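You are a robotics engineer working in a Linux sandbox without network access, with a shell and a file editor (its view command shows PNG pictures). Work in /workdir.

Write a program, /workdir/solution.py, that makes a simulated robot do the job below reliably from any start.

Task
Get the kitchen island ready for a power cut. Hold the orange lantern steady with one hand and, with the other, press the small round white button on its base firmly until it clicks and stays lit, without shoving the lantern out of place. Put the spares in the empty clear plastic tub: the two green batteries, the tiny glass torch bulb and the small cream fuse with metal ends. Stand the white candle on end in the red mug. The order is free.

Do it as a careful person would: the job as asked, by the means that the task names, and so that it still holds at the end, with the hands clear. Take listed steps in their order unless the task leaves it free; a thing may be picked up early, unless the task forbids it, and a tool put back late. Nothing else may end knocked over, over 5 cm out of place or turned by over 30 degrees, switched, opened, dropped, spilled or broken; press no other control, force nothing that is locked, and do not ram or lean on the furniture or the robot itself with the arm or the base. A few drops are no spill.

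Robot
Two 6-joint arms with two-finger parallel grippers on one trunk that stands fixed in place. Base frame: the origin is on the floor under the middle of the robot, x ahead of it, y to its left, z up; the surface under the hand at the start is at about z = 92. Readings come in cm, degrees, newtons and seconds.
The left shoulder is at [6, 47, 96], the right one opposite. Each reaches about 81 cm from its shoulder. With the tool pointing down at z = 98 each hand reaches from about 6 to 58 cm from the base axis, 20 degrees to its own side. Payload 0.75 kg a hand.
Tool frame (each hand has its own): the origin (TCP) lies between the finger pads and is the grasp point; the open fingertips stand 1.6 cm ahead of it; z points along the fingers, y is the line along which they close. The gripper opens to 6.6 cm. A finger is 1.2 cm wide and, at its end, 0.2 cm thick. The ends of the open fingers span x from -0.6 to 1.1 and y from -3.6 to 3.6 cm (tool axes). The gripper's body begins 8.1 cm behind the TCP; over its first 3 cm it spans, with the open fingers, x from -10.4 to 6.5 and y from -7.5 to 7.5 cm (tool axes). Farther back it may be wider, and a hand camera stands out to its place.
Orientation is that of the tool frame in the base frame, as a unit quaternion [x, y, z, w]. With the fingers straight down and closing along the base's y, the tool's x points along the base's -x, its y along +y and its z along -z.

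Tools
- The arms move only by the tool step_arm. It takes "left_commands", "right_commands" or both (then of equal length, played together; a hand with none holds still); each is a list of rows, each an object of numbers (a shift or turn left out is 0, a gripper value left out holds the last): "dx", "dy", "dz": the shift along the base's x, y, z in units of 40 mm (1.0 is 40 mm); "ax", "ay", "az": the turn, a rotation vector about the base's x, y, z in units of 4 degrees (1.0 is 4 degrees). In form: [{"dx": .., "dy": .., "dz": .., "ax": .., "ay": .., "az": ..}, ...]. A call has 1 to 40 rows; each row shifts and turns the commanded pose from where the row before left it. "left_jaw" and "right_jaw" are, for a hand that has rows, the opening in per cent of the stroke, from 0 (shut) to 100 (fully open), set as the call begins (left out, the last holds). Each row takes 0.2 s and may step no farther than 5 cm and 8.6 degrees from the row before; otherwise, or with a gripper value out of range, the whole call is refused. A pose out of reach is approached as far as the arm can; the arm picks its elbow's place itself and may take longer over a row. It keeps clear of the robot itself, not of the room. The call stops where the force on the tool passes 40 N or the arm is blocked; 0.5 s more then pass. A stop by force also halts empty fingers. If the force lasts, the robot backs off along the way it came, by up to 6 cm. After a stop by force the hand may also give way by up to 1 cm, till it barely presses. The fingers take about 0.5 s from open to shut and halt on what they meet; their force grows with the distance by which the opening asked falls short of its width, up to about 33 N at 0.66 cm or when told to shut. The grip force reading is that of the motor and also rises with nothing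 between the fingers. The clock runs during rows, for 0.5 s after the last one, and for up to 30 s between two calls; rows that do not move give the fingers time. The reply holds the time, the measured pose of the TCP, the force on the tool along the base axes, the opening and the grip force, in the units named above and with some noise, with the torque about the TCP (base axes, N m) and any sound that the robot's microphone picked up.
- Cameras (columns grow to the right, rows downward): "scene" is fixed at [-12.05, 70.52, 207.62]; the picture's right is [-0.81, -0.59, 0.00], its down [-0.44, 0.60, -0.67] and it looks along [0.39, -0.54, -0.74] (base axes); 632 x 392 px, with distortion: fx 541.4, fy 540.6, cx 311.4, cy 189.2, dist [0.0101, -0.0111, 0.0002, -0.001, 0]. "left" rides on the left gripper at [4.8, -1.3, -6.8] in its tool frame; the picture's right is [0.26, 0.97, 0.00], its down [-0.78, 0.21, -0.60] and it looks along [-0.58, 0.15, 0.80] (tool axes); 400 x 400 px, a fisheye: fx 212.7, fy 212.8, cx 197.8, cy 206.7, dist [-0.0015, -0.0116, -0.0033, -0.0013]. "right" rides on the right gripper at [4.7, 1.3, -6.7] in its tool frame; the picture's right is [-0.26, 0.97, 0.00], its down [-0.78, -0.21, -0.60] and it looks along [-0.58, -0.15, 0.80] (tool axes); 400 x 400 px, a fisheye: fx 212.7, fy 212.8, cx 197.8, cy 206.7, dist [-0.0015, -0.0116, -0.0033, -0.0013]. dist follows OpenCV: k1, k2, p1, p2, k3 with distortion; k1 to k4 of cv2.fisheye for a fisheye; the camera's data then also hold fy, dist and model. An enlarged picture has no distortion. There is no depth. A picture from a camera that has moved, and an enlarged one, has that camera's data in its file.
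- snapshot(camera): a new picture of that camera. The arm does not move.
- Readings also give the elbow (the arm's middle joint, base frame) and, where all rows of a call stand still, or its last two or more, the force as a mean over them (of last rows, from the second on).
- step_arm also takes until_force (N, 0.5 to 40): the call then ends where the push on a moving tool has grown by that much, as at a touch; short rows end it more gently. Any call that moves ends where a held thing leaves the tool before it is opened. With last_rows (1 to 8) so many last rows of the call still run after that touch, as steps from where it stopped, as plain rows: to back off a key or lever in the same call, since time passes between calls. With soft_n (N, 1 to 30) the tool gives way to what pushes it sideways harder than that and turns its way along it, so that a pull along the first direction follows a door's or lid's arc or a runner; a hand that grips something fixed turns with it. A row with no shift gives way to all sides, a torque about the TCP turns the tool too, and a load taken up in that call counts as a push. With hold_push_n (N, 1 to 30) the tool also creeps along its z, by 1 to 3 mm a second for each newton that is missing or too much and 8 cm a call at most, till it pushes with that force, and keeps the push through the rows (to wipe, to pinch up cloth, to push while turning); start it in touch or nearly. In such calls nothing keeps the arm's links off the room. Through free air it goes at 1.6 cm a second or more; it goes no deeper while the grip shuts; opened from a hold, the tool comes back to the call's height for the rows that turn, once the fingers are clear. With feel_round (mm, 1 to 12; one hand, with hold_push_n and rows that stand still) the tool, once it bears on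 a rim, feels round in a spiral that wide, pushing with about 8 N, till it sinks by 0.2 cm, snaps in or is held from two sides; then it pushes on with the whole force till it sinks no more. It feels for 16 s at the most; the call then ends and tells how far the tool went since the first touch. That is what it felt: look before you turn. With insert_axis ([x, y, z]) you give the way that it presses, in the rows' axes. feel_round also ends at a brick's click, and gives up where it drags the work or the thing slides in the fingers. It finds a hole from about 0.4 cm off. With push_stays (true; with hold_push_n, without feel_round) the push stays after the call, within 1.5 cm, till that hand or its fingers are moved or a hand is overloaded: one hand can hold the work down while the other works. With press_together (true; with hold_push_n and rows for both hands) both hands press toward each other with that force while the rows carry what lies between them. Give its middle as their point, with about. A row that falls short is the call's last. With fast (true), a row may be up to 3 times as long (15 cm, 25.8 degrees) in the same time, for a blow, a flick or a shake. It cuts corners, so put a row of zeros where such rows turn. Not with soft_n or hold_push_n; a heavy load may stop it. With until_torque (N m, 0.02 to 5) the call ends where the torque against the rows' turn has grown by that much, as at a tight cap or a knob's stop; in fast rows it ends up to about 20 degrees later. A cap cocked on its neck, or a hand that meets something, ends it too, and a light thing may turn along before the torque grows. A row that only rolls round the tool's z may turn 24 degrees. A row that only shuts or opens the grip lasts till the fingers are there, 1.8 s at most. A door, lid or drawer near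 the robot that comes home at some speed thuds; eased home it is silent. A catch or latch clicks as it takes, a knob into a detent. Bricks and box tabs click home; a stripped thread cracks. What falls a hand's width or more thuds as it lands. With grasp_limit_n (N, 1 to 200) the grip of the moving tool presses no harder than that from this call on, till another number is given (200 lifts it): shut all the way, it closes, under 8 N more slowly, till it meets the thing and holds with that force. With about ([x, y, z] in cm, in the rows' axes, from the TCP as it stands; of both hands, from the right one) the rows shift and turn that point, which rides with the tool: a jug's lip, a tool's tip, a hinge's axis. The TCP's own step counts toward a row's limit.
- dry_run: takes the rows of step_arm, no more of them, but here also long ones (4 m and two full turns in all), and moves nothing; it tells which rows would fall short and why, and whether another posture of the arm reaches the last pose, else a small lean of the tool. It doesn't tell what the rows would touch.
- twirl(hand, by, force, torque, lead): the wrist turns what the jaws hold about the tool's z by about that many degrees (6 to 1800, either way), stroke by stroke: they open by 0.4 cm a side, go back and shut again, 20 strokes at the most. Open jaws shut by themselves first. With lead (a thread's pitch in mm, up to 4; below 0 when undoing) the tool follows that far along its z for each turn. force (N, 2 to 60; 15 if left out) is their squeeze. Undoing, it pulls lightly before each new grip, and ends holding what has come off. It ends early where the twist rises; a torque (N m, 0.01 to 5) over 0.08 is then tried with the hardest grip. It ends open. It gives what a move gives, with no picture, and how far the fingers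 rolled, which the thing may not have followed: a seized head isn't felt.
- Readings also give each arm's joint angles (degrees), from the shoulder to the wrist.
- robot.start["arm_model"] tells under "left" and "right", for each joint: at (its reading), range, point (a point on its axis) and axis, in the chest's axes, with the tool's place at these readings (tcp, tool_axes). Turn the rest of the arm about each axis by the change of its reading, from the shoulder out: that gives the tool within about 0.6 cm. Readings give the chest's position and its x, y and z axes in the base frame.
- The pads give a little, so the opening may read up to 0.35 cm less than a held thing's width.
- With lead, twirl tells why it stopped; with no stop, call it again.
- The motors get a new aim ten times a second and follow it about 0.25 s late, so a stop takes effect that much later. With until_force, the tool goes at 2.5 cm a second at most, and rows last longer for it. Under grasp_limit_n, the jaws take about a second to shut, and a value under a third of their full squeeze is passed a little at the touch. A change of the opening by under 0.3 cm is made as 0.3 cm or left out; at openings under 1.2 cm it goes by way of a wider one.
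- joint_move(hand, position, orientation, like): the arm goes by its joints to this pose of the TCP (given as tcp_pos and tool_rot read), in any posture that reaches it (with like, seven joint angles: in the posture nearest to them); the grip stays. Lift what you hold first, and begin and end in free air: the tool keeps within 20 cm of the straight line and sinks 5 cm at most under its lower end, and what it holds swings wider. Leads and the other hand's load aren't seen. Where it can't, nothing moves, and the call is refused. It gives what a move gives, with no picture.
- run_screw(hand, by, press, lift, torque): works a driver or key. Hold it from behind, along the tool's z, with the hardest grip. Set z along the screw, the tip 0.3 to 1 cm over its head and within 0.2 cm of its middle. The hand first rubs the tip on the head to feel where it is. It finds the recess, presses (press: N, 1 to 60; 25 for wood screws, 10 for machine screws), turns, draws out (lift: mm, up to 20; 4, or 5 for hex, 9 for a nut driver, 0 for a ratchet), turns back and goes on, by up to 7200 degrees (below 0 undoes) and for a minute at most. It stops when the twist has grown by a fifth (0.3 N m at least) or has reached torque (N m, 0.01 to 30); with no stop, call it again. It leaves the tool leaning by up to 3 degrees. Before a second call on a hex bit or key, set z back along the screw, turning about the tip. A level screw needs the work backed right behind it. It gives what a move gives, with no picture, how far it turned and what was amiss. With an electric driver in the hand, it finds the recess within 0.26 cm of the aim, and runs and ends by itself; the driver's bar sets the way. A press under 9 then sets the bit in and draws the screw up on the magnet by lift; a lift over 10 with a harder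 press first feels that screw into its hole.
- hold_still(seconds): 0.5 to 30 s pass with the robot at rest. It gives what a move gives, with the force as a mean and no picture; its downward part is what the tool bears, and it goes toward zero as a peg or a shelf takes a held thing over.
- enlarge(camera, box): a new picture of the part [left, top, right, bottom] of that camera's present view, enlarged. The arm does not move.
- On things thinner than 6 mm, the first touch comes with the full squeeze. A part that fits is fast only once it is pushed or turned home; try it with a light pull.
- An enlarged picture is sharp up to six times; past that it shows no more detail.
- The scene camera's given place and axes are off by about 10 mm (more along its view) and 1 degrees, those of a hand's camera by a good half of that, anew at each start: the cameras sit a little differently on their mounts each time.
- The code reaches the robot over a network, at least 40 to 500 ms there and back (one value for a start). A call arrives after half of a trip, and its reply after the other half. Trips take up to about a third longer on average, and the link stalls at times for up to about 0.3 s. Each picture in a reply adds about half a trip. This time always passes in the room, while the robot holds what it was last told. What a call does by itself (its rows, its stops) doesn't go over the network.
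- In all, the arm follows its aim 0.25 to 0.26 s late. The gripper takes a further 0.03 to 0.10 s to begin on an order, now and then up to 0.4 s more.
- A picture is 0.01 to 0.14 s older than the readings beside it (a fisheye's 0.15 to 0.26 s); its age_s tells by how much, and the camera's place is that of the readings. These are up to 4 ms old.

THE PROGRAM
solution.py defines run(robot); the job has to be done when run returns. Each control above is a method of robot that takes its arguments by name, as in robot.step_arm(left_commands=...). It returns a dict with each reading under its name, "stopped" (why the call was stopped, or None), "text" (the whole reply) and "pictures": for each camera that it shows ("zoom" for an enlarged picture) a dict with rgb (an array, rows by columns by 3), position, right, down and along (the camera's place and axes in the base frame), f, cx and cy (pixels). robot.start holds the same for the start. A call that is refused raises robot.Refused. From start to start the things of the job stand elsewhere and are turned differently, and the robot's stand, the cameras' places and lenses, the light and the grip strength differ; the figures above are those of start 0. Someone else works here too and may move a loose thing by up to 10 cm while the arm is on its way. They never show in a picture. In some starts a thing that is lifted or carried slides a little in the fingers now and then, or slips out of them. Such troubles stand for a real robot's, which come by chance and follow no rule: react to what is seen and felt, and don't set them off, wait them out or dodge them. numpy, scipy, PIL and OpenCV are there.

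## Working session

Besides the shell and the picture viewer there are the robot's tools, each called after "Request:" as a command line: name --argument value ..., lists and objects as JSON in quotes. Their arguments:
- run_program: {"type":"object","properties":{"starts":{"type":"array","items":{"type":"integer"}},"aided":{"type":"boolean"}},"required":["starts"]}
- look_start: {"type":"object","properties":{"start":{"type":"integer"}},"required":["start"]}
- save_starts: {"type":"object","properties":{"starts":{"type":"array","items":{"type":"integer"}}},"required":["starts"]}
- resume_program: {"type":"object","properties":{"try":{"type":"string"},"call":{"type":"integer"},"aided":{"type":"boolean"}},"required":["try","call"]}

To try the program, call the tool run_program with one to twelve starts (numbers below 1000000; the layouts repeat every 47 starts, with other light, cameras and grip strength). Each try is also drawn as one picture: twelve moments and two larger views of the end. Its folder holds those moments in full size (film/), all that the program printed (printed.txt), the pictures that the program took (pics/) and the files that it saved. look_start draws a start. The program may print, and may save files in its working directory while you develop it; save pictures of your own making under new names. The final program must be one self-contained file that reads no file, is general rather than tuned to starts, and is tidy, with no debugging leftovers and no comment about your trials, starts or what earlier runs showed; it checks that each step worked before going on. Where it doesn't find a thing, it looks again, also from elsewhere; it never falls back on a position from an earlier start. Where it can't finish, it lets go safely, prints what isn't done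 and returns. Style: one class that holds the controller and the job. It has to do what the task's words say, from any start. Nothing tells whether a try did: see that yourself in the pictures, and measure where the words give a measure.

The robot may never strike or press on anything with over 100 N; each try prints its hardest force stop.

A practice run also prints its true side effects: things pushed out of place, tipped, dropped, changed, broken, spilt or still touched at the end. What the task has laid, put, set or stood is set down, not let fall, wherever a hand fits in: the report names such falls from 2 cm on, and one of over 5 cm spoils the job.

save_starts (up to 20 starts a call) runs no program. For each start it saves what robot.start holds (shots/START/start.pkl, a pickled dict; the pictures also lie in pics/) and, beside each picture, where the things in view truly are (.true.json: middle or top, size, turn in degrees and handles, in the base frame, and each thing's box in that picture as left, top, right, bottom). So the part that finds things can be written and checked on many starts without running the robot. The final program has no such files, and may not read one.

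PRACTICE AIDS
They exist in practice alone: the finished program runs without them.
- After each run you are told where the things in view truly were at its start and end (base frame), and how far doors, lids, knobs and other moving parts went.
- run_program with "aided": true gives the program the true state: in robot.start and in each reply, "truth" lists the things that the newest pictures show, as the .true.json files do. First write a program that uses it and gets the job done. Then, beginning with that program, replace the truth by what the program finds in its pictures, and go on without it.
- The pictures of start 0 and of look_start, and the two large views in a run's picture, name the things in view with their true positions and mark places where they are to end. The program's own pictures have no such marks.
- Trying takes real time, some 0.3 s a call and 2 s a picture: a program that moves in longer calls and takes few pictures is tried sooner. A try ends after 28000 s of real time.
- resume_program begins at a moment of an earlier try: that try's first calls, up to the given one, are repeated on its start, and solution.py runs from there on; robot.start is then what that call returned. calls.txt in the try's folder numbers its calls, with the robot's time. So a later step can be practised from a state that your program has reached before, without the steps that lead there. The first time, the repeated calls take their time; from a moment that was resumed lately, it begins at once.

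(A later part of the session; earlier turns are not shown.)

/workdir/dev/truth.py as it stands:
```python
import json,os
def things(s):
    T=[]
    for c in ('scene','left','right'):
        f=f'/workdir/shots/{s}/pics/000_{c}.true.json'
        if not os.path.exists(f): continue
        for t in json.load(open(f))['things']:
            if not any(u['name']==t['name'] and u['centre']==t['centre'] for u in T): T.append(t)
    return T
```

View /tmp/a.png

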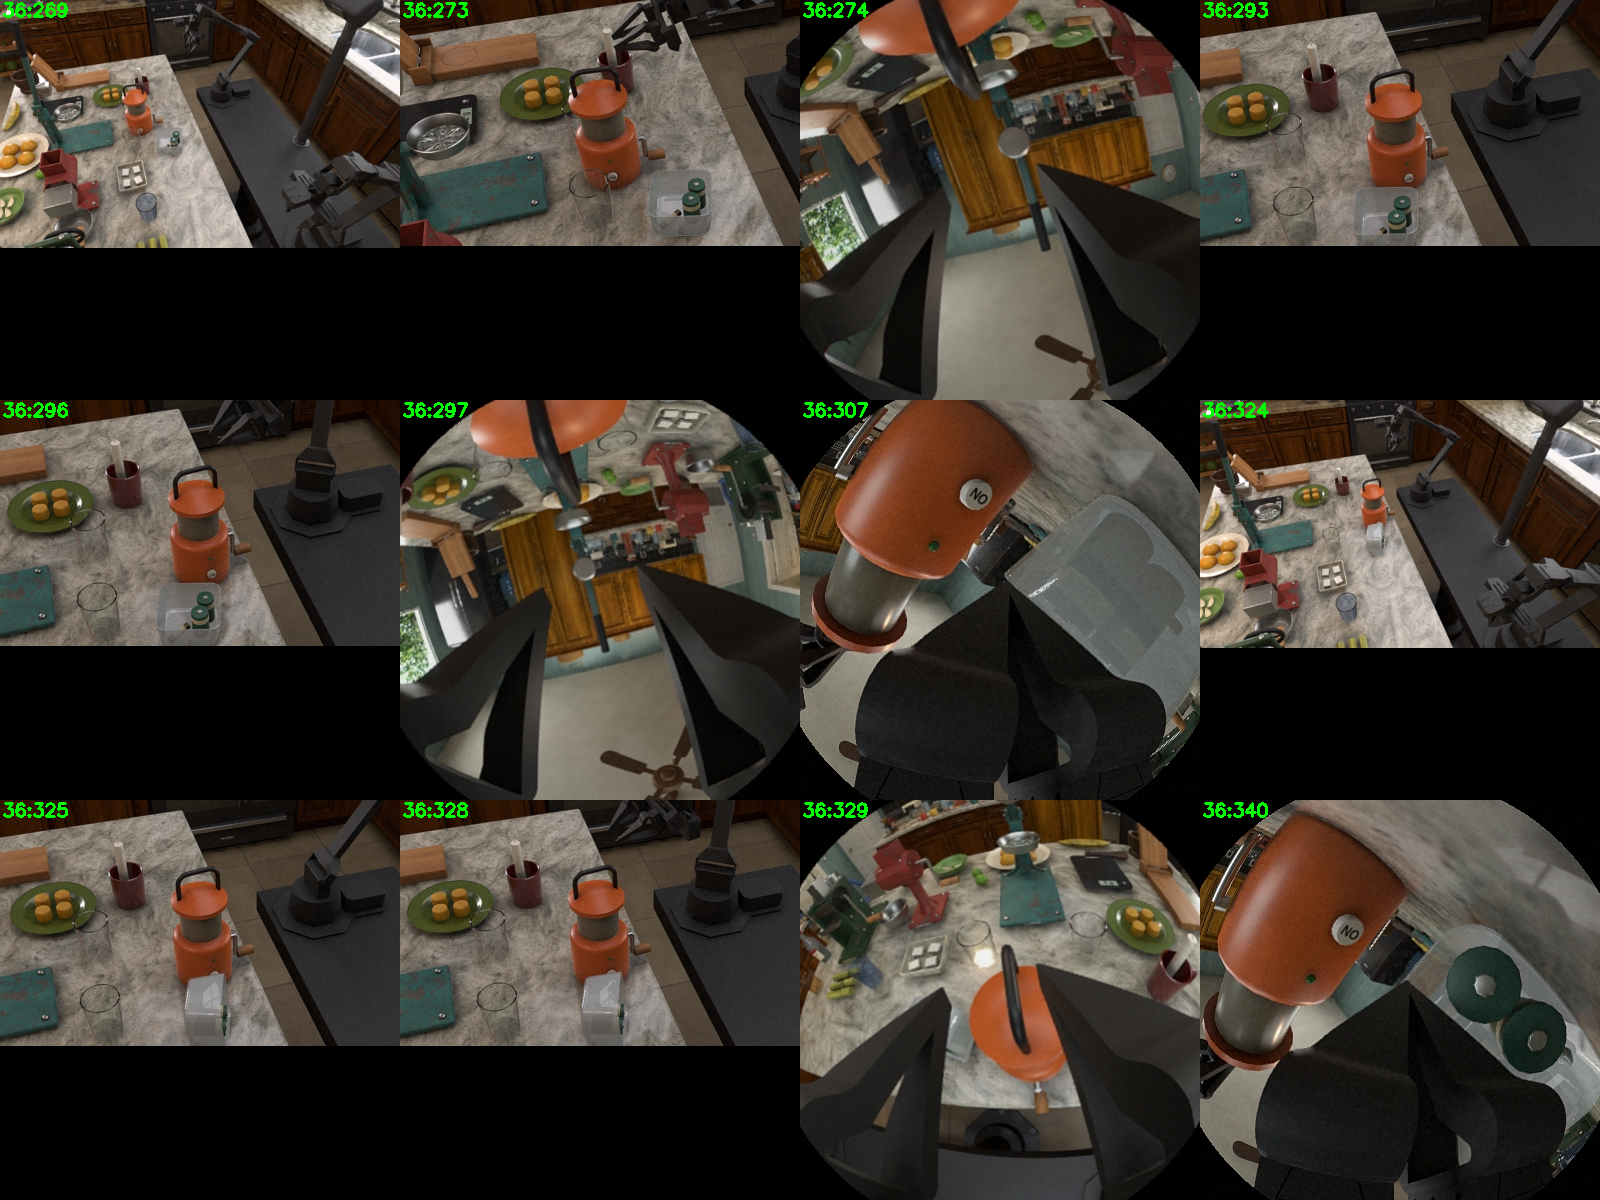

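```bash
cd /workdir && cat src/30_things.py src/60_track.py
```

```text
# ------------------------------------------------------------------ things

# Each kind of thing as cylinders (from, to, radius) in its own frame, whose origin is on the worktop.
SHAPES = {
    "lantern": [((0, 0, 0), (0, 0, 11.2), 6.0), ((0, 0, 19.4), (0, 0, 20.6), 5.4), ((0, 0, 11), (0, 0, 21.3), 4.4),
                ((0, 0, 21), (0, 0, 22.1), 2.2), ((-4.6, 0, BAR), (4.6, 0, BAR), 0.55),
                ((-4.1, 0, 21), (-4.1, 0, BAR), 0.55), ((4.1, 0, 21), (4.1, 0, BAR), 0.55),
                ((7, 0, 2), (7, 0, 8.5), 0.9), ((7.4, 0, 2.6), (10.9, 0, 2.6), 1.05)],
    "mug": [((0, 0, 0), (0, 0, 9), 3.9), ((5.6, 0, 1.5), (5.6, 0, 8.2), 2.2)],
    "tub": [((0, 0, 0), (0, 0, TUB_HEIGHT), TUB_STRAIGHT + TUB_CORNER)],
    "battery": [((0, 0, 0), (0, 0, 6), 1.7)],
    "lying battery": [((-3, 0, 1.7), (3, 0, 1.7), 1.7)],
    "fuse": [((-2.5, 0, 0.7), (2.5, 0, 0.7), 0.7)],
    "bulb": [((-1.4, 0, 0.6), (1.4, 0, 0.6), 0.6)],
    "candle": [((-8, 0, 1.05), (8, 0, 1.05), 1.05)],
    "standing candle": [((0, 0, 0), (0, 0, 17.5), 1.5)],
}

# How each kind is gripped: its width, the opening on the way to it and the force.
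GRIPS = {"lantern": (1.0, 3.8, 200), "battery": (3.4, 5.6, 200), "lying battery": (3.4, 5.2, 200),
         "fuse": (1.4, 2.8, 20), "bulb": (1.1, 2.5, 7), "candle": (2.1, 3.6, 200)}

SMALL, TALL = ("fuse", "bulb"), ("lantern", "mug", "tub", "battery")


def make_thing(kind, centre, yaw=0.0, score=0.0):
    """A thing is home once it is where the job wants it. Its credit is how many poor close views are overlooked."""
    return SimpleNamespace(kind=kind, centre=np.array(centre, float), yaw=float(yaw), score=score, home=False, credit=0)


def container_for(thing):
    return "mug" if thing.kind.endswith("candle") else "tub"


def worktop_before(arm):
    """The part of the worktop that an arm reaches easily, as a target for setting things down."""
    return make_thing("worktop", arm.shoulder)


def on(thing, points):
    """Points of a thing's own frame, in the base frame."""
    return thing.centre + np.asarray(points, float) @ about(2, thing.yaw).T


def tub_walls(tub):
    def distance(p):
        x, y, z = np.moveaxis((p - tub.centre) @ about(2, tub.yaw), -1, 0)
        side = box_distance(np.abs(x) - TUB_STRAIGHT, np.abs(y) - TUB_STRAIGHT) - TUB_CORNER + 0.05 * (TUB_HEIGHT - z)
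        return box_distance(np.abs(side) - 0.15, z - TUB_HEIGHT)
    return distance


def thing_solids(thing):
    if thing.kind == "tub":
        return [tub_walls(thing)]
    return [cylinder(*on(thing, [start, end]), radius) for start, end, radius in SHAPES[thing.kind]]


def thing_spheres(kind):
    """Centres, in its own frame, and radii of spheres that fill a kind of thing."""
    centres, radii = [], []
    for start, end, radius in SHAPES[kind]:
        start, end = np.array([start, end], float)
        inset = unit(end - start) * min(0.6 * radius, length(end - start) / 2)
        count = int(length(end - start) / radius / 1.5) + 1 + (length(end - start) > 2 * radius)
        centres += list(np.linspace(start + inset, end - inset, count))
        radii += [radius] * count
    return np.array(centres), np.array(radii)


def room_for(kind, origins, facings, solids):
    """The gap that a kind of thing leaves to some solids at each of some poses."""
    centres, radii = thing_spheres(kind)
    return clearance(origins[..., None, :] + centres @ np.swapaxes(facings, -1, -2), radii, solids)


def back_of_worktop(edge):
    """Where glasses and dishes stand, and the tall machines behind them, as one solid."""
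    def distance(p):
        before, height = edge + FREE_DEPTH - p[..., 0], p[..., 2] - TOP
        return np.minimum(box_distance(before, height - 10), box_distance(before + 14, height - 45))
    return distance


def grasps(kind, random, count, lifting=True):
    """Random grasps in a thing's own frame: the TCPs, the tool's orientations and what each costs.

    A lantern that is not to be lifted may also be held by either upright of its handle.
    """
    def drawn(limit):
        return random.uniform(-limit, limit, count)

    tools = DOWN @ about(2, 180 * random.integers(0, 2, count))
    if kind == "battery":
        tools, heights = about(2, drawn(180)) @ about(1, drawn(55)) @ tools, 5.0 + drawn(0.4)
        points, depths = heights[:, None] * UP, np.full(count, 1.0)
        costs = 1.5 * np.abs(tools[:, 2, 0]) + 2 * (heights - 4.6) ** 2
    elif kind == "lantern":
        tools = about(0, drawn(100)) @ about(1, drawn(75)) @ tools
        over_weight = 0.8 - 0.85 * tools[:, 0, 2]       # the crank's side is heavier, and the pads bear near their tips
        points = np.c_[over_weight, np.zeros(count), np.full(count, BAR)]
        side = random.integers(-1, 2, count) * (not lifting)
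        points = np.where(side[:, None], np.c_[4.1 * side, np.zeros(count), BAR - 2.6 + drawn(0.3)], points)
        tools = about(1, 90 * side) @ tools
        depths, costs = np.full(count, 1.3), 1.5 * np.abs(tools[:, 2, 1]) + 1.5 * np.abs(side)
    else:
        radius, daring = SHAPES[kind][0][2], np.abs(drawn(1))
        askew = daring * drawn(32) * (kind in SMALL)        # the fingers turn a small thing square as they shut
        tools = about(2, askew) @ about(0, daring * drawn(36)) @ about(1, drawn(56)) @ tools
        points = np.c_[(kind == "candle") * (4.5 + drawn(1.2)), np.zeros(count), np.full(count, radius)]
        lean, roll = np.abs(tools[:, 2, :2]).T
        depths = np.minimum((radius - 0.1 - (radius + 0.3) * roll - TIP_HALF_WIDTH * lean) / -tools[:, 2, 2], 1.2)
        costs = lean + 4 * roll + 60 * roll ** 2 + (askew / 9) ** 2
    return points + depths[:, None] * tools[..., 2] - tools @ TIP, tools, costs


def swivelled(grasp, changes):
    """The TCPs and orientations of a grasp once the thing has turned by an angle between the pads and shifted."""
    pads, tools = TIP - [0, 0, 0.9], grasp.tool @ about(1, changes[..., 0])
    return grasp.tcp + grasp.tool @ pads - tools @ pads + changes[..., 1:], tools


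def presses(lantern, random, count):
    """Random poses of a shut hand with its tip on the button: the TCPs, the orientations and what each costs."""
    inward = heading(lantern.yaw + 90)
    tools = frame(inward + random.normal(0, 0.7, (count, 3)), random.normal(size=(count, 3)))
    push = inward @ tools
    tip_first = (push[:, 2] > 0.15 + np.abs(push[:, :2]) @ [0.36, 0.43]) & (tools[:, 2, 2] < 0)
    costs = 5 * (1 - push[:, 2]) + 6 * np.maximum(-push[:, 0], 0)
    return on(lantern, BUTTON) - touch_points(tools, inward), tools, np.where(tip_first, costs, np.inf)


def touch_points(tools, way):
    """From the TCP to where a shut hand first touches what it moves toward."""
    leading = TIP + [TIP_HALF_WIDTH, 0.15, 0] * np.clip(2 * way @ tools, -1, 1)
    return np.einsum("...ij,...j", tools, leading)

    # -- keeping track of the things

    def known(self, kind):
        """The first thing of a kind that is known and not yet where it belongs, or None."""
        return next((thing for thing in self.things if thing.kind.endswith(kind) and not thing.home), None)

    def missing(self, kind):
        """Whether a thing of a kind is neither known to stand somewhere nor in a hand."""
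        things = self.things + [arm.held.thing for arm in self.arms if arm.held]
        return sum(thing.kind.endswith(kind) for thing in things) < (2 if kind == "battery" else 1)

    def contents(self, kind):
        """The things that have been put in the tub or the mug."""
        return [thing for thing in self.things if thing.home and container_for(thing) == kind]

    def unhidden(self, views, without=(), point=None):
        """Views in which the known things, or those in front of a point, count as unseen."""
        return [hiding(view, [thing for thing in self.besides(without) if point is None or thing.kind == "battery"
                              or length(thing.centre - view.position) < length(point - view.position) + 3])
                for view in views]

    def detect(self, kind, views, point=None, reach=13.0, without=(), enough=None):
        """Finds a thing of a kind, besides the known ones, near a point or anywhere. Gives None if there is none."""
        deepest = self.edge + FREE_DEPTH + (0 if kind == "tub" else 5)      # the glasses at the back look like a tub
        low, high = np.array([self.edge - 1, WORK_LOW[1]]), np.array([deepest, WORK_HIGH[1]])
        if point is not None:
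            low, high = np.maximum(low, point[:2] - reach), np.minimum(high, point[:2] + reach)
        taken = [cylinder(*on(thing, part[:2]), part[2])
                 for thing in self.besides(without) for part in SHAPES[thing.kind]]
        if not views or (high - low).min() < 1:
            return None
        views = self.unhidden(views, without)
        thing = likeliest(kind, views, low, high, lambda at: clearance(at[..., None, :], 0, taken) > 0.4, self.random)
        if thing is None or thing.score < (enough or ENOUGH[kind]):
            return None
        evidence = {"lantern": facing_evidence, "lying battery": band_evidence}.get(kind)
        if evidence and evidence(thing, views) < 0:
            thing.yaw = wrap(thing.yaw + 180)
        return thing

    def sight(self, kind, views, point, **options):
        """Like detect, but finds a battery whether it stands or lies."""
        shapes = ("battery", "lying battery") if kind.endswith("battery") else (kind,)
        found = [self.detect(shape, views, point, **options) for shape in shapes]
        views = self.unhidden(views, options.get("without", ()))
        return max(filter(None, found), default=None,
                   key=lambda thing: agreement(thing, views) + 0.1 * (thing.kind == "battery"))

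    def take_stock(self, views):
        """Finds all things in the views of the survey."""
        self.things = []
        for kind in ("lantern", "mug", "battery", "battery", "tub", "candle", "fuse", "bulb"):
            self.things += filter(None, [self.detect(kind, views)])

    def review(self, view=None):
        """Notes where a tall thing has been moved to, by a view or a new one of the scene camera."""
        view = view or self.mask_arms(self.scene_picture(self.call("snapshot", camera="scene")["pictures"]["scene"]))
        for thing in self.things:
            if thing.kind in ("lantern", "mug", "battery") and not thing.home:
                if settle(thing, [view], 0.5, self.random).score < 0.6 * ENOUGH[thing.kind]:
                    found = self.detect(thing.kind, [view], thing.centre, without=[thing])
                    if found and found.score > 1.25 * ENOUGH[thing.kind] and length(found.centre - thing.centre) > 2.5:
                        thing.centre, thing.yaw = found.centre, found.yaw

    def search(self, kind):
        """Looks for a thing that is missing: where it was last seen, and then ever more widely."""
        last, views = self.last_seen.get(kind), []
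        spots = [] if last is None else [last] * 2
        spots += [at_height([self.edge + self.random.uniform(8, 22), y], 0) for y in (20, -5, 42, -30, -50, 8, -18, 30)]
        for count, spot in enumerate(spots):
            near = last if count < 2 else None
            for arm in sorted(self.arms, key=lambda arm: length(arm.shoulder - spot))[:1 + (count == 1)]:
                views += filter(None, [self.look_from_afar(arm, spot)])
            if count in (0, 2):
                self.park(arm)
                corner, size = (WORK_LOW, WORK_HIGH - WORK_LOW) if near is None else (near[:2] - 13, np.full(2, 26))
                views += filter(None, [self.scene_view(plane_grid(corner, size.astype(int) // 2 + 1, cell=2))])
            thing = self.sight(kind, views, near)
            if thing:
                thing.credit = 2 * (last is not None and length(thing.centre - last) < 1.5)
                for content in self.contents(kind):
                    content.centre = content.centre + thing.centre - last
                self.things.append(thing)
                return
        self.vain_searches.append(kind)

    def obtain(self, kind):
        """A thing of a kind that is yet to be dealt with. It is searched for if none is known."""
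        if not self.known(kind) and self.vain_searches.count(kind) < 3:
            self.search(kind)
        if not self.known(kind):
            raise Setback(f"no {kind} is to be seen")
        return self.known(kind)

    def find_obstacles(self):
        """Searches for the missing ones of the things that a hand could knock against."""
        for kind in TALL:
            while self.missing(kind) and kind not in self.vain_searches:
                self.search(kind)

    def forget(self, thing):
        self.things, self.last_seen[thing.kind.split()[-1]] = self.besides([thing]), thing.centre

    def confirm(self, thing, views):
        """Corrects a thing's pose by close views. It is a setback if they do not show it there."""
        inside = self.contents("tub") if thing.kind == "tub" else []
        views = self.unhidden(filter(None, views), [thing] + inside, thing.centre)
        found = settle(thing, views, 0.7, self.random, both_ends=len(views) > 1)
        if found.score > 0.8 * ENOUGH[thing.kind] and length(found.centre - thing.centre) < 2.5:
            thing.centre, thing.yaw = found.centre, found.yaw
        elif thing.credit:
            thing.credit -= 1
        else:
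            self.forget(thing)
            raise Setback(f"the {thing.kind} does not show where it was")

    def overview(self, thing):
        """An enlargement of a thing from the scene camera."""
        reach, height = size_of(thing.kind)[1] + 3, max(part[3][2] for part in LOOKS[thing.kind]) + 2
        corners = [[x, y, z] for x in (-reach, reach) for y in (-reach, reach) for z in (0, height)]
        return self.scene_view(thing.centre + corners, detail=0.13)

    def look_at_end(self, candle, side):
        """A view of one end of the candle from somewhere above, and an enlargement of that end."""
        tip = on(candle, [8 * side, 0, 1.05])
        arm = min(self.arms, key=lambda arm: length(arm.shoulder - tip))
        self.park(self.other(arm))
        view = self.look_at(arm, tip, 15, toward=unit(self.random.normal(-UP, 0.2)), slant=20, without=[candle])
        if view is None:
            raise Setback("the candle's end cannot be seen")
        self.confirm(candle, [view])
        return view, self.magnified(view, on(candle, [8 * side, 0, 1.05]), 2.8)

    def find_wick(self, candle):
        """Looks at both ends of the candle until the wick shows, and makes the candle's x axis point to it."""
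        clarity = np.zeros(2)
        for _ in range(4):
            views, ends = zip(*[self.look_at_end(candle, side) for side in (1, -1)])
            self.confirm(candle, views)
            clarity += [wick_contrast(end, on(candle, [8 * side, 0, 1.05]), side * heading(candle.yaw))
                        for end, side in zip(ends, (1, -1))]
            if clarity.max() > 0.08 + 2 * clarity.min():
                break
        candle.yaw = wrap(candle.yaw + 180 * (clarity[1] > clarity[0]))
```

```bash
cd /workdir && cat src/70_carry.py
```

```text
    # -- picking and placing

    def tub_places(self, kind, tub, facings):
        """Random poses for a spare in the tub, what each costs and the way up from it.

        The less room a pose leaves for batteries that are yet to come, the more it costs.
        """
        small, solids, count = kind in SMALL, self.standing()[1:], len(facings)
        drop = 0.35 * small + 3.5 * self.random.random(count) ** 3
        facings = facings @ turn(small * self.random.normal(0, 10, (count, 3)))
        centres, radii = thing_spheres(kind)
        centres = centres @ np.swapaxes(facings, 1, 2)
        lowest = (centres[..., 2] - radii).min(1) if small else 0
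        origins = on(tub, np.c_[self.random.uniform(-4, 4, (count, 2)), TUB_FLOOR + drop - lowest])
        room, below = (room_for(kind, origins - fall * UP, facings, solids) for fall in (0, drop[:, None]))
        costs = (1.3 if small else 2) * drop + 3 * (drop > 1.6) + 4 * np.exp(-np.maximum(below, -0.8) / 0.5)
        costs[drop - lowest > 3.9] = np.inf
        if not any(thing.kind.endswith("battery") for thing in self.contents("tub")):
            spots = on(tub, plane_grid([-3.2, -3.2], (9, 9), TUB_FLOOR - TOP, 0.8).reshape(-1, 3))
            spots = spots[room_for("battery", spots, np.eye(3), solids) > 0.3]
            apart = np.min([length((origins + centre)[:, None, :2] - spots[:, :2])
                            for centre in centres.swapaxes(0, 1)], axis=0)
            left = ramp(apart - radii[0] - GRIPS["battery"][0] / 2, 0.3, 1.3).sum(1)
            costs += 15 * (1 - left / (len(spots) + 1)) if small else 12 * np.exp(-left / 4)
        return origins, facings, np.where(room > 0.25, costs, np.inf), (TUB_HEIGHT + 2.5 - drop[:, None]) * UP

    def mug_places(self, kind, mug, facings):
        """Poses for the candle on its foot in the mug, what each costs and the way up from it."""
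        facings = facings @ about(1, -90)
        origins = mug.centre + MUG_FLOOR * UP - facings @ SHAPES[kind][0][0]
        return origins, facings, np.zeros(len(facings)), np.tile(10.5 * UP, (len(facings), 1))

    def worktop_places(self, kind, worktop, facings):
        """Random poses on the free worktop, what each costs and the way up from it.

        The candle's top may be raised. A lying battery is best stood on end, to need less room in the tub.
        """
        count, (foot, top, radius) = len(facings), SHAPES[kind][0]
        origins = self.random.uniform([self.edge + 8, -45, TOP], [self.edge + 22, 45, TOP], (count, 3))
        room = room_for(kind, origins, facings, self.standing() + [lambda p: p[..., 0] - self.edge + 1])
        tilts = (kind == "candle") * np.maximum(self.random.uniform(-40, 40, count), 0)
        costs = 6 * np.exp(-np.abs(room) / 3) + np.maximum(length(origins - worktop.centre) - 45, 0) / 2 + tilts
        if kind == "lying battery":
            tilts = 90 * self.random.integers(-1, 2, count)
            costs += 12 * (tilts == 0) + 4 * (tilts < 0)
        tilted, middle = about(1, -tilts), np.add(foot, top) / 2
        origins += facings @ middle + np.outer(top[0] * np.abs(tilted[:, 2, 0]) - radius * (1 - tilted[:, 2, 2]), UP)
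        facings = facings @ tilted @ about(0, 180 * (tilts != 0) * self.random.integers(0, 2, count))
        return origins - facings @ middle, facings, np.where(room > 2, costs, np.inf), np.tile(7 * UP, (count, 1))

    def rate_grasps(self, arm, thing, solids, strength=0.0, count=4000, lifting=True):
        """The possible ones of some random grasps, in the thing's own frame, with their ways in and their costs."""
        tcp, tool, cost = grasps(thing.kind, self.random, count, lifting)
        back, facing = 7 * unit(UP - tool[:, 2, 1, None] * tool[..., 1] - tool[..., 2]), about(2, thing.yaw)
        way, reach = self.reach_costs(arm, on(thing, tcp), facing @ tool, back @ facing.T, strength)
        cost = self.with_gaps(arm, way, cost + reach, solids, GRIPS[thing.kind][1], most=max(1500, count // 3))
        options = SimpleNamespace(tcp=tcp, tool=tool, back=back, way=way.swapaxes(0, 1), cost=cost)
        return among(options, np.isfinite(cost))

    def plan_place(self, arm, thing, grasp, target, count=40000):
        """The cheapest way to set a thing down with one of some grasps: in the tub, in the mug or on the worktop."""
        if not len(grasp.cost):
            return None
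        grasp = among(grasp, np.arange(count) % len(grasp.cost))
        places = {"tub": self.tub_places, "mug": self.mug_places, "worktop": self.worktop_places}[target.kind]
        outstretched = bearing(target.centre - arm.shoulder) - bearing(grasp.tool[..., 2])
        facings = about(2, self.random.normal(outstretched, self.random.choice([25, 140], count)))
        origin, facing, cost, back = places(thing.kind, target, facings)
        for tried in arm.held.tried if arm.held else ():
            cost += 6 * np.exp(-(length(origin - tried) / 2.5) ** 2)
        tcp, tool = origin + np.einsum("nij,nj->ni", facing, grasp.tcp), facing @ grasp.tool
        way, reach = self.reach_costs(arm, tcp, tool, back)
        cost = self.with_gaps(arm, way, grasp.cost + cost + reach + effort(grasp.way[:, -1], way[-1]),
                              self.solids(arm, [thing]), GRIPS[thing.kind][0] + 1, most=count // 5)
        best = cost.argmin()
        return SimpleNamespace(arm=arm, grasp=among(grasp, best), origin=origin[best], tcp=tcp[best], tool=tool[best],
                               back=back[best], posture=way[-1, best], cost=cost[best])

    def approach(self, arm, thing, grasp):
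        """Opens the fingers for a thing and brings them to where the way in to a grasp begins."""
        self.park(self.other(arm))
        if abs(self.width(arm) - GRIPS[thing.kind][1]) > 0.3:
            self.set_jaw(arm, GRIPS[thing.kind][1])
        self.travel(arm, grasp.way[-1])

    def close_in(self, arm, thing, grasp, short=0.0):
        """Moves along the way in to a grasp, up to a share of it short of its end."""
        tool = about(2, thing.yaw) @ grasp.tool
        arm.way_out = on(thing, grasp.tcp + grasp.back), tool
        self.glide(arm, on(thing, grasp.tcp + short * grasp.back), tool, 0.4 if short else 0.2)

    def grip(self, arm, thing, grasp):
        """Shuts the fingers on a thing. It is a setback if they do not come to its width."""
        width, opening, force = GRIPS[thing.kind]
        if not -0.5 < self.set_jaw(arm, 0, force) - width < 0.4:
            self.set_jaw(arm, opening)
            raise Setback(f"the grip on the {thing.kind} failed")
        arm.held = SimpleNamespace(thing=thing, grasp=grasp, width=arm.opening, posture=self.joints(arm),
                                   spheres=np.zeros((0, 4)), tried=[])

    def check_grip(self, arm):
        """It is a setback if the fingers have lost what they held."""
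        if arm.held and self.width(arm) < 0.55 * arm.held.width:
            thing, arm.held = arm.held.thing, None
            self.set_jaw(arm, GRIPS[thing.kind][1])
            if thing.kind == "lantern":
                self.bear(arm, np.zeros(3), self.joints(arm))
            else:
                thing.centre, self.let_go = at_height(self.pose(arm)[0], 0), thing
                self.forget(thing)
            raise Setback(f"the {thing.kind} has slipped out of the {arm.name} hand")

    def note_load(self, arm):
        """Notes the room that the held thing takes up in the tool frame."""
        (centres, radii), grasp = thing_spheres(arm.held.thing.kind), arm.held.grasp
        arm.held.spheres = np.c_[(centres - grasp.tcp) @ grasp.tool, radii]

    def glance_at_load(self, arm):
        """A hand picture in the tool frame, in which what the hand holds is not left out."""
        held, arm.held = arm.held, None
        try:
            return posed(self.glance(arm), arm.lens + arm.lens_error, arm.lens_axes)
        finally:
            arm.held = held

    def check_candle(self, arm):
        """It is a setback if the candle has turned between the fingers. Notes how it is held now."""
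        view, swung = self.glance_at_load(arm), self.joints(arm) + np.outer([-2, 2], np.eye(6)[0])
        self.drive(arm, [swung[self.gap(arm, swung, self.solids(arm)).argmax()]])
        grasp = arm.held.grasp
        shift = candle_shift(view, self.glance_at_load(arm), grasp, self.random)
        if abs(shift[0]) > 10:
            grasp.tcp, grasp.tool = swivelled(grasp, shift)
            self.note_load(arm)
            raise Setback("the candle has turned between the fingers")

    def lower(self, arm, tcp, tool, beyond):
        """Lowers a load to a pose, or some cm beyond it, until it is felt to rest. Gives its height above the pose."""
        self.glide(arm, tcp + 0.9 * UP, tool, within=0.25)
        (here, tool), lag = self.pose(arm), 0
        while lag < 0.3 and here[2] > tcp[2] - beyond + 0.1:
            goal = here - min(0.45, here[2] - tcp[2] + beyond) * UP
            self.follow(arm, self.line(arm, goal, tool), pace=0.5)
            here, tool = self.pose(arm)
            lag = max(lag + here[2] - goal[2] - 0.1, 0)
        self.check_grip(arm)
        return here[2] - tcp[2]

    def release(self, arm, opening):
        """Lets go of the held thing where it is, and notes its pose."""
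        (tcp, tool), thing, grasp = self.pose(arm), arm.held.thing, arm.held.grasp
        facing, middle = tool @ grasp.tool.T, np.mean(SHAPES[thing.kind][0][:2], axis=0)
        thing.centre, thing.yaw = at_height(tcp + facing @ (middle - grasp.tcp), 0), bearing(facing[:, 0])
        if thing.kind == "lying battery" and abs(facing[2, 0]) > 0.7:
            thing.kind = "battery"
        self.set_jaw(arm, opening)
        arm.held, thing.credit, self.things = None, 0, self.besides([thing]) + [thing]

    def put(self, arm, target):
        """Sets the held thing down at a target, and tells whether there was a way to."""
        thing, grasp, tried = arm.held.thing, among(arm.held.grasp, None), arm.held.tried
        grasp.way, inside = self.joints(arm)[None, None], target.kind != "worktop"
        place = cheapest([self.plan_place(arm, thing, grasp, target)])
        if place is None or inside and len(tried) > 2:
            return False
        self.travel(arm, place.posture)
        self.check_grip(arm)
        if thing.kind == "candle":
            self.check_candle(arm)
        view, planned = self.snap(arm), target.centre
        if inside:
            self.confirm(target, [view, self.overview(target)])
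        tcp = place.tcp + target.centre - planned
        self.glide(arm, tcp + place.back, place.tool, within=0.7)
        arm.way_out = tcp + place.back, place.tool
        tried.append(place.origin)
        height = self.lower(arm, tcp, place.tool, beyond={"candle": 0.9, "battery": 0.2}.get(thing.kind, 0))
        if not -0.7 < height < 0.8 and len(tried) == 1:
            raise Setback(f"the {thing.kind} does not come to rest at the right height")
        self.release(arm, STROKE if target.kind == "mug" else GRIPS[thing.kind][0] + 1)
        if inside:
            thing.home, self.let_go = True, thing
        if target.kind == "mug":
            thing.kind, thing.centre = "standing candle", target.centre
        self.withdraw(arm)
        return True

    def pick(self, thing, targets):
        """Takes a thing up so that it can be set down at the first possible one of some targets."""
        if thing.kind == "candle":
            self.find_wick(thing)
        for target in targets:
            for count in (4000, 40000):
                options = ((arm, self.rate_grasps(arm, thing, self.solids(arm), count=count)) for arm in self.arms)
                plan = cheapest(self.plan_place(arm, thing, grasp, target) for arm, grasp in options)
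                if plan:
                    return self.take(plan.arm, thing, plan.grasp)
        raise Setback(f"no hand can take the {thing.kind}")

    def take(self, arm, thing, grasp):
        """Closes in on a thing, checking its place on the way, grips it and lifts it."""
        self.approach(arm, thing, grasp)
        for short in (0.45, 0):
            self.confirm(thing, [self.snap(arm)])
            self.close_in(arm, thing, grasp, short)
        self.grip(arm, thing, grasp)
        self.note_load(arm)
        self.things = self.besides([thing])
        self.withdraw(arm)
        self.check_grip(arm)
        return arm

    def deliver(self, kind, container, count=1):
        """Sees to it that a container holds count things of a kind.

        A thing goes by way of the worktop if it needs another grip or the other arm.
        """
        container = self.obtain(container)
        self.check_delivery(container)
        self.find_obstacles()
        while sum(thing.kind.endswith(kind) for thing in self.contents(container.kind)) < count:
            nearby = worktop_before(min(self.arms, key=lambda arm: length(arm.shoulder - container.centre)))
            laden = next((arm for arm in self.arms if arm.held), None)
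            arm = laden or self.pick(self.obtain(kind), [container, nearby])
            if not self.put(arm, container):
                self.put(arm, nearby)
                raise Setback(f"the {kind} has to be gripped anew")
            self.check_delivery(container)

    def look_into(self, container):
        """Views of a container from a hand above it and from the scene camera. Corrects its pose by them."""
        arm = min(self.arms, key=lambda arm: length(self.pose(arm)[0] - container.centre))
        above = self.look_at(arm, container.centre + 4 * UP, 18, slant=20,
                             without=[container] + self.contents(container.kind))
        if above:
            above.seen = grow(above.seen, -6)       # the very tip of a finger would pass for a metal cap
        self.park(arm)
        views = [view for view in (above, self.overview(container)) if view]
        self.confirm(container, views)
        return views

    def shows_inside(self, thing, container, views):
        """Whether views show a thing in a container. Notes where it has come to rest.

        A small thing is judged from above alone, and leniently, as nothing else in the tub is like it.
        """
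        views = [posed(view, view.position - TUB_FLOOR * UP, view.axes) for view in views]
        where = {"point": container.centre, "without": [thing, container]}
        if container.kind == "mug":
            found = self.detect("standing candle", views, reach=2.8, **where)
        elif thing.kind in SMALL:
            found = self.detect(thing.kind, views[:1], reach=5.5, enough=0.3, **where)
        else:
            found = self.sight(thing.kind, views, reach=5.5, **where)
        if not found or np.abs((found.centre - container.centre) @ about(2, container.yaw)).max() > 5.4:
            return False
        thing.kind, thing.centre, thing.yaw = found.kind, found.centre, found.yaw
        return True

    def find_inside(self, thing, container):
        """Looks into a container, a few times if need be, and tells whether a thing shows among its contents."""
        others = [other for other in self.contents(container.kind) if other is not thing]
        biggest_first = sorted([thing] + others, key=lambda each: -size_of(each.kind)[0])
        for _ in range(3):
            views = self.look_into(container)
            if any([self.shows_inside(each, container, views) and each is thing for each in biggest_first]):
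                return True
        return False

    def check_delivery(self, container):
        """Looks for the thing that last left a hand, if it was meant for a container. Unless inside, it is lost."""
        thing = self.let_go
        if thing is None or container_for(thing) != container.kind:
            return
        inside = length(thing.centre - container.centre) < 12 and self.find_inside(thing, container)
        self.let_go = None
        if inside:
            thing.home, self.things = True, self.besides([thing]) + [thing]
        elif thing.home:
            self.forget(thing)
            raise Setback(f"the {thing.kind} does not show in the {container.kind}")

    def unload(self):
        """Sets down on the worktop whatever the hands still hold."""
        for arm in self.arms:
            if arm.held and not self.put(arm, worktop_before(arm)):
                raise Setback(f"there is no room for the {arm.held.thing.kind}")
```

```bash
cd /workdir && ls -t dev | head -70 | tr '\n' ' '; echo; cat dev/full.py dev/lantern_only.py; sed -n 1,200p dev/trace.py 2>/dev/null | head -120
```

```text
__pycache__ job.py exp_yaw.py trace_job.py job_v2a.py lant_eval.py lant_dump.py exp_dot.py evalfind2.py batt_eval2.py batt_eval.py batt_dump.py batt_err.py exp_upend.py exp_latch.py jq.py exp_crank.py glow.py litshow.py pair_eval.py exp_pairs.py exp_turned.py inside_eval3.py inside_eval5.py inside_eval4.py feas5.py held_eval.py held_est.py empty_eval.py exp_swing.py inside_eval2.py inside_eval.py inside.py heldshow.py held.py lan.py pp.py final_v1.py tubs.py press.py evalfind.py verdict.py lantern_only.py phantom.py feas4.py why.py show.sh harness.py replay.py feas2.py feas3.py full.py owed.py feas.py edges.pkl edit.py pics.py calls.py aid.py data.py rel.py lastpics.py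 exp_lantern1.py aims.py showsurvey.py build.sh m.png lant.py stiff.py ba1.py 
import sys,shutil; sys.path.insert(0,'/workdir/dev')
import trace_job, harness
def run(robot):
    shutil.copy('/workdir/dev/job.py','job.py')
    harness.main(robot, lambda r: trace_job.Traced(r).run())
import sys,shutil; sys.path.insert(0,'/workdir/dev')
import trace_job, harness
def go(r):
    j=trace_job.Traced(r)
    j.attempt(j.survey,tries=3)
    print(j.attempt(j.light_lantern), j.attempt(j.restore_lantern,tries=12), j.attempt(j.unload))
def run(robot):
    shutil.copy('/workdir/dev/job.py','job.py')
    harness.main(robot, go)
```

```bash
cd /workdir && cat dev/trace_job.py dev/harness.py dev/feas4.py; ls shots | wc -l; head -40 dev/feas.py
```

```text
"""Development only: a job that logs what it does, beside the truth where there is one."""
import sys,time,pickle; sys.path.insert(0,'/workdir/dev')
import job
from job import *
import harness, aid
def name(x):
    if isinstance(x,SimpleNamespace): return getattr(x,'kind',None) or getattr(x,'name','*')
    return x if isinstance(x,(str,int,float)) else '.'
def brief(t): return f'{t.kind}({t.centre[0]:.1f},{t.centre[1]:.1f},{t.centre[2]-TOP:.1f},{t.yaw:.0f})'
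class Traced(PowerCutJob):
    depth=0; truth=[]; raw=[]
    def say(s,*a): print(f'{len(s.robot.log)-1:4d} {s.robot.t:6.0f}s'+' '*s.depth,*a)
    def call(s,control,**k):
        if s.robot.t>1500: raise harness.End('time cap')
        r=super().call(control,**k)
        if r.get('truth') and r.get('pictures'): s.raw=r['truth']; s.truth=aid.from_truth(r['truth'])
        return r
    def force(s,arm): return np.array(s.reply.get(arm.name+'_mean force',s.reply[arm.name+'_ft_force']))
    def true(s,thing):
        T=[t for t in s.truth if t.kind==thing.kind.split()[-1]]
        if not T: return '-'
        t=min(T,key=lambda t:length(t.centre-thing.centre)); d=thing.centre-t.centre
        return f'err({d[0]:.1f},{d[1]:.1f},{wrap(thing.yaw-t.yaw):.0f}) z{t.z-TOP:.1f} t{t.tilt}'
    def confirm(s,thing,views,**k):
        b=brief(thing)
        try: super().confirm(thing,views,**k)
        finally: s.say('confirm',b,'->',brief(thing),f'{s.score:.2f}','reg' if getattr(views[0],'points',None) is not None else 'UNREG',s.true(thing))
    def take_stock(s,views):
        super().take_stock(views); s.truth=aid.from_truth(s.robot.start.get('truth',[]))
        s.say('stock',len(views),'views; edge',s.edge,'scene',s.scene_error)
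        for t in s.things: s.say('  ',brief(t),f'{t.score:.2f}',s.true(t))
        for v in views: v.cues={}
        pickle.dump(dict(views=views,edge=s.edge,things=s.things),open('survey.pkl','wb'))
    def set_jaw(s,arm,opening,*a):
        w=super().set_jaw(arm,opening,*a); p,R=s.pose(arm); s.say('jaw',arm.name,opening,'->',w,'F',s.reply[arm.name+'_finger_force'],'tip',p+R@TIP-TOP*UP,'z',R[:,2],'q',s.joints(arm).round(0)); return w
    def detect(s,kind,*a,**k):
        t=super().detect(kind,*a,**k)
        if s.depth>2 or s.robot.t>70: s.say('detect',kind,t and (brief(t),round(t.score,2),s.true(t)))
        return t
    def plan_place(s,arm,thing,grasp,target,**k):
        p=super().plan_place(arm,thing,grasp,target,**k)
        s.say('plan',arm.name,len(grasp.cost),'grasps ->',name(target),p and f'{p.cost:.1f} at {p.origin-TOP*UP} z {p.tool[:,2]} roll {p.grasp.tool[2,1]:.2f}'); return p
    def lower(s,arm,tcp,*a,**k):
        h=super().lower(arm,tcp,*a,**k); s.say('lowered',s.pose(arm)[0]-tcp,'width',s.width(arm)); return h
def wrapped(m):
    f=getattr(Traced,m)
    def g(s,*a,**k):
        s.say(m,*[name(x) for x in a]); s.depth+=1
        try: return f(s,*a,**k)
        finally: s.depth-=1
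    setattr(Traced,m,g)
for m in 'deliver pick put take take_handle release find_wick check_delivery unload recover stroke light_lantern restore_lantern press hold'.split():
    if hasattr(Traced,m): wrapped(m)
_settle=job.settle
def settle(*a,**k):
    t=_settle(*a,**k)
    if sys._getframe(1).f_code.co_name=='confirm': Traced.score=t.score
    return t
job.settle=settle
_w=job.wick_contrast
def wick(*a): c=_w(*a); print('      wick',round(float(c),3)); return c
job.wick_contrast=wick
def after(m,text):
    f=getattr(Traced,m)
    def g(s,*a,**k):
        r=f(s,*a,**k); t=text(s,r,*a)
        if t: s.say(m,t)
        return r
    setattr(Traced,m,g)
def lantern_truth(s):
    if 'truth' not in s.robot.start: return ''
    s.call('snapshot',camera='scene')
    return str([(t['centre'],t.get('yaw'),t.get('tilt')) for t in s.raw if 'wind-up' in t['name']]+[t['now'] for t in s.raw if 'switch' in t['name']])
after('pressing_pose',lambda s,r,L:brief(L)+' -> '+brief(r))
after('plan_press',lambda s,r,L,*a:None if a else r and f'{r.presser.name} {r.cost:.1f} push {heading(L.yaw+90)@r.tool} q {r.posture.round(0)} hold z {r.grasp.tool[:,2]} q {r.grasp.way[0].round(0)}' or 'none')
after('plan_stroke',lambda s,r,arm,L,sh,*a:not a and r and f'{arm.name} {r.last}/{len(sh.yaws)-1} lift {sh.lift} cost {r.cost:.1f} y_z {r.grasp.tool[2,1]:.2f}')
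after('find_button',lambda s,r,arm,L,tool:f'{(r[0]+touch_points(tool,r[1])-on(L,BUTTON))@about(2,L.yaw)} '+lantern_truth(s))
after('let_go_of_handle',lambda s,r,arm:lantern_truth(s))
after('bear',lambda s,r,arm,f,q:f'{f} moved {s.pose(arm)[0]-s.pose(arm,q)[0]} F {s.force(arm)} '+lantern_truth(s))
_pb=Traced.push_button
def push_button(s,arm,tcp,inward):
    R=about(2,bearing(inward)-90)
    def shift_aim(a,aim):
        r=PowerCutJob.shift_aim(s,a,aim); s.say('  push',(s.pose(a)[0]-tcp)@R,'F',(s.force(a)@R).round(0),'heard',r.get('heard'),lantern_truth(s) if s.clicked or r.get('heard') else ''); return r
    s.shift_aim=shift_aim
    try: _pb(s,arm,tcp,inward)
    finally: del s.shift_aim
Traced.push_button=push_button
_sl=Traced.let_go_of_handle
def let_go_of_handle(s,arm): s.say('before set down',lantern_truth(s),s.width(arm)); _sl(s,arm)
Traced.let_go_of_handle=let_go_of_handle
after('see_lantern',lambda s,r:brief(r)+f' {r.score:.2f} '+s.true(r))
after('take_handle',lambda s,r,*a:'seen '+brief(r)+f' {r.score:.2f} '+lantern_truth(s))
def report(s,trouble):
    import traceback
    s.say('SETBACK',trouble)
    if not isinstance(trouble,(Setback,s.robot.Refused)): traceback.print_exc(file=sys.stdout)
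Traced.report=report
after('shows_inside',lambda s,r,t,c,v:f'{brief(t)} {r} '+s.true(t))
after('route',lambda s,r,arm,*a:'NONE' if r is None else len(r)>2 and f'{len(r)} legs')
_cs=job.candle_shift
def candle_shift(*a): c=_cs(*a); print('      candle shift',c.round(1)); return c
job.candle_shift=candle_shift
def margin(L,views):
    F=about(2,L.yaw+np.r_[0,15:166:3,-165:-14:3]); sc=likeness('lantern',views,np.tile(L.centre,(len(F),1)),F,0.35); return f'margin {sc[0]-sc[1:].max():.3f} face {facing_evidence(L,views):.2f}'
after('follow_lantern',lambda s,r,L,views:f'{len(views)} views sure {r} '+brief(L)+f' {L.score:.2f} '+margin(L,views)+' '+s.true(L)+(' reg' if getattr(views[-1],'points',None) is not None else ''))
"""Development only: records every call, and replays records."""
import pickle, sys, time, traceback, contextlib, numpy as np
np.set_printoptions(suppress=True,linewidth=200,precision=2)
class Recorder:
    def __init__(s,robot): s._r=robot; s.start=robot.start; s.Refused=robot.Refused; s.log=[('start',{},robot.start)]; s.t=0
    def __getattr__(s,name):
        if name[0]=='_': raise AttributeError(name)
        def call(**k):
            try: r=getattr(s._r,name)(**k)
            except s.Refused as e: s.log.append((name,k,{'refused':str(e)})); print('   REFUSED',name,e); raise
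            s.log.append((name,k,r)); s.t=r.get('time',s.t)
            if r.get('stopped'): print('   STOPPED',len(s.log)-1,r['stopped'])
            for a in r:
                if 'sound' in a or 'hear' in a: print('   SOUND',len(s.log)-1,a,r[a])
            return r
        return call
class End(BaseException): pass
class Replay:
    class Refused(Exception): pass
    def __init__(s,run,stop=None): s.log=pickle.load(open(run+'/log.pkl','rb')); s.start=s.log[0][2]; s.n=0; s.stop=stop or len(s.log)
    def __getattr__(s,name):
        if name[0]=='_': raise AttributeError(name)
        def call(**k):
            s.n+=1
            if s.n>=min(s.stop,len(s.log)): raise End('end')
            n,kk,r=s.log[s.n]
            if n!=name: raise End(f'diverged at {s.n}: {name} vs {n}')
            if 'refused' in r: raise s.Refused(r['refused'])
            return r
        return call
def main(robot,body):
    rec=Recorder(robot); t0=time.time()
    with open('log.txt','w',buffering=1) as f, contextlib.redirect_stdout(f):
        try: body(rec)
        except End as e: print('ABORTED',e); err='aborted'
        except Exception: traceback.print_exc(file=f); err=traceback.format_exc()[-300:]
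        else: err=''
        print('real time',round(time.time()-t0),'cpu',round(time.process_time()))
    pickle.dump(rec.log,open('log.pkl','wb'))
    if err: print(err)
import sys; sys.path.insert(0,'/workdir/dev')
from feas import *
rng=np.random.default_rng(int(sys.argv[1]))
for s in map(int,sys.argv[2:]):
    j=make(s); t0=time.time()
    j.things=[t for t in j.things if t.kind in('lantern','tub','mug')]
    m=j.known('mug'); j.things.append(make_thing('standing candle',m.centre))
    L=j.known('lantern')
    if int(sys.argv[1]):
        for _ in range(50):
            L.yaw=rng.uniform(-180,180)
            if room_for('lantern',L.centre[None],about(2,np.array([L.yaw])),j.standing([L]))[0]>0.5: break
    P=j.lantern_place=make_thing('lantern',L.centre,L.yaw)
    g=j.pressing_pose(L); t1=time.time()-t0; p=j.plan_press(g); out=''
    if g is not L:
      for goal in (g,P):
        out+=' |'
        for n in range(8):
            if length(goal.centre-L.centre)<1+.15*n and abs(wrap(goal.yaw-L.yaw))<10+n: break
            sh=j.plan_shift(L,goal); st=sh and cheapest(j.plan_stroke(a,L,sh) for a in j.arms)
            if not st: out+=' STUCK'; break
            out+=f' [{st.arm.name[0]} {st.last}/{len(sh.yaws)-1} l{sh.lift} y{abs(st.grasp.tool[2,1]):.1f} b{st.grasp.way[0,2]:.0f}]'; L.centre,L.yaw=sh.centres[st.last],sh.yaws[st.last]
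    print(f'{s:2d} e{j.edge:.0f} {t1:.0f}s L{P.centre[:2]}{P.yaw:.0f} shift {length(g.centre-P.centre):.1f} turn {wrap(g.yaw-P.yaw):.0f}',p and f'{p.presser.name} {p.cost:.1f} bend {p.posture[2]:.0f}/{p.grasp.way[0,2]:.0f}',out,flush=True)
34
import sys,pickle,time; sys.path.insert(0,'/workdir/dev')
from job import *
import truth,aid
np.set_printoptions(precision=1,suppress=True,linewidth=200)
class F(PowerCutJob):
    def joints(s,arm): return s.rest[arm.name]
def make(s):
    j=F(SimpleNamespace(start=pickle.load(open(f'/workdir/shots/{s}/start.pkl','rb')))); j.rest={a.name:j.rest_posture(a) for a in j.arms}
    T=truth.things(s); j.things=aid.from_truth(T)
    dr=[t for t in T if 'drawer' in t['name'] and t.get('handles')]; gl=[t for t in T if t['name']=='juice glass']
    j.edge=pickle.load(open('/workdir/dev/edges.pkl','rb'))[s]
    return j
if __name__=='__main__':
  for s in map(int,sys.argv[1:]):
    j=make(s); t0=time.time()
    j.things=[t for t in j.things if t.kind in('lantern','tub','mug')]
    m=j.known('mug'); j.things.append(make_thing('standing candle',m.centre))
    L=j.known('lantern'); j.lantern_place=make_thing('lantern',L.centre,L.yaw)
    g=j.pressing_pose(L); t1=time.time()-t0; p=j.plan_press(g); out=''
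    if g is not L:
        for n in range(8):
            if length(g.centre-L.centre)<0.1 and abs(wrap(g.yaw-L.yaw))<1: break
            sh=j.plan_shift(L,g); st=sh and cheapest(j.plan_stroke(a,L,sh) for a in j.arms)
            if not st: out+=' STUCK'; break
            out+=f' [{st.arm.name[0]} {st.last}/{len(sh.yaws)-1} lift{sh.lift} y{st.grasp.tool[2,1]:.1f} b{st.grasp.way[0,2]:.0f}]'; L.centre,L.yaw=sh.centres[st.last],sh.yaws[st.last]
    P=j.lantern_place
    print(f'{s:2d} e{j.edge:.0f} {t1:.0f}s L{P.centre[:2]}{P.yaw:.0f} shift {length(g.centre-P.centre):.1f} turn {wrap(g.yaw-P.yaw):.0f}',p and f'{p.presser.name} {p.cost:.1f} bend {p.posture[2]:.0f}/{p.grasp.way[0,2]:.0f}',out,flush=True)
```

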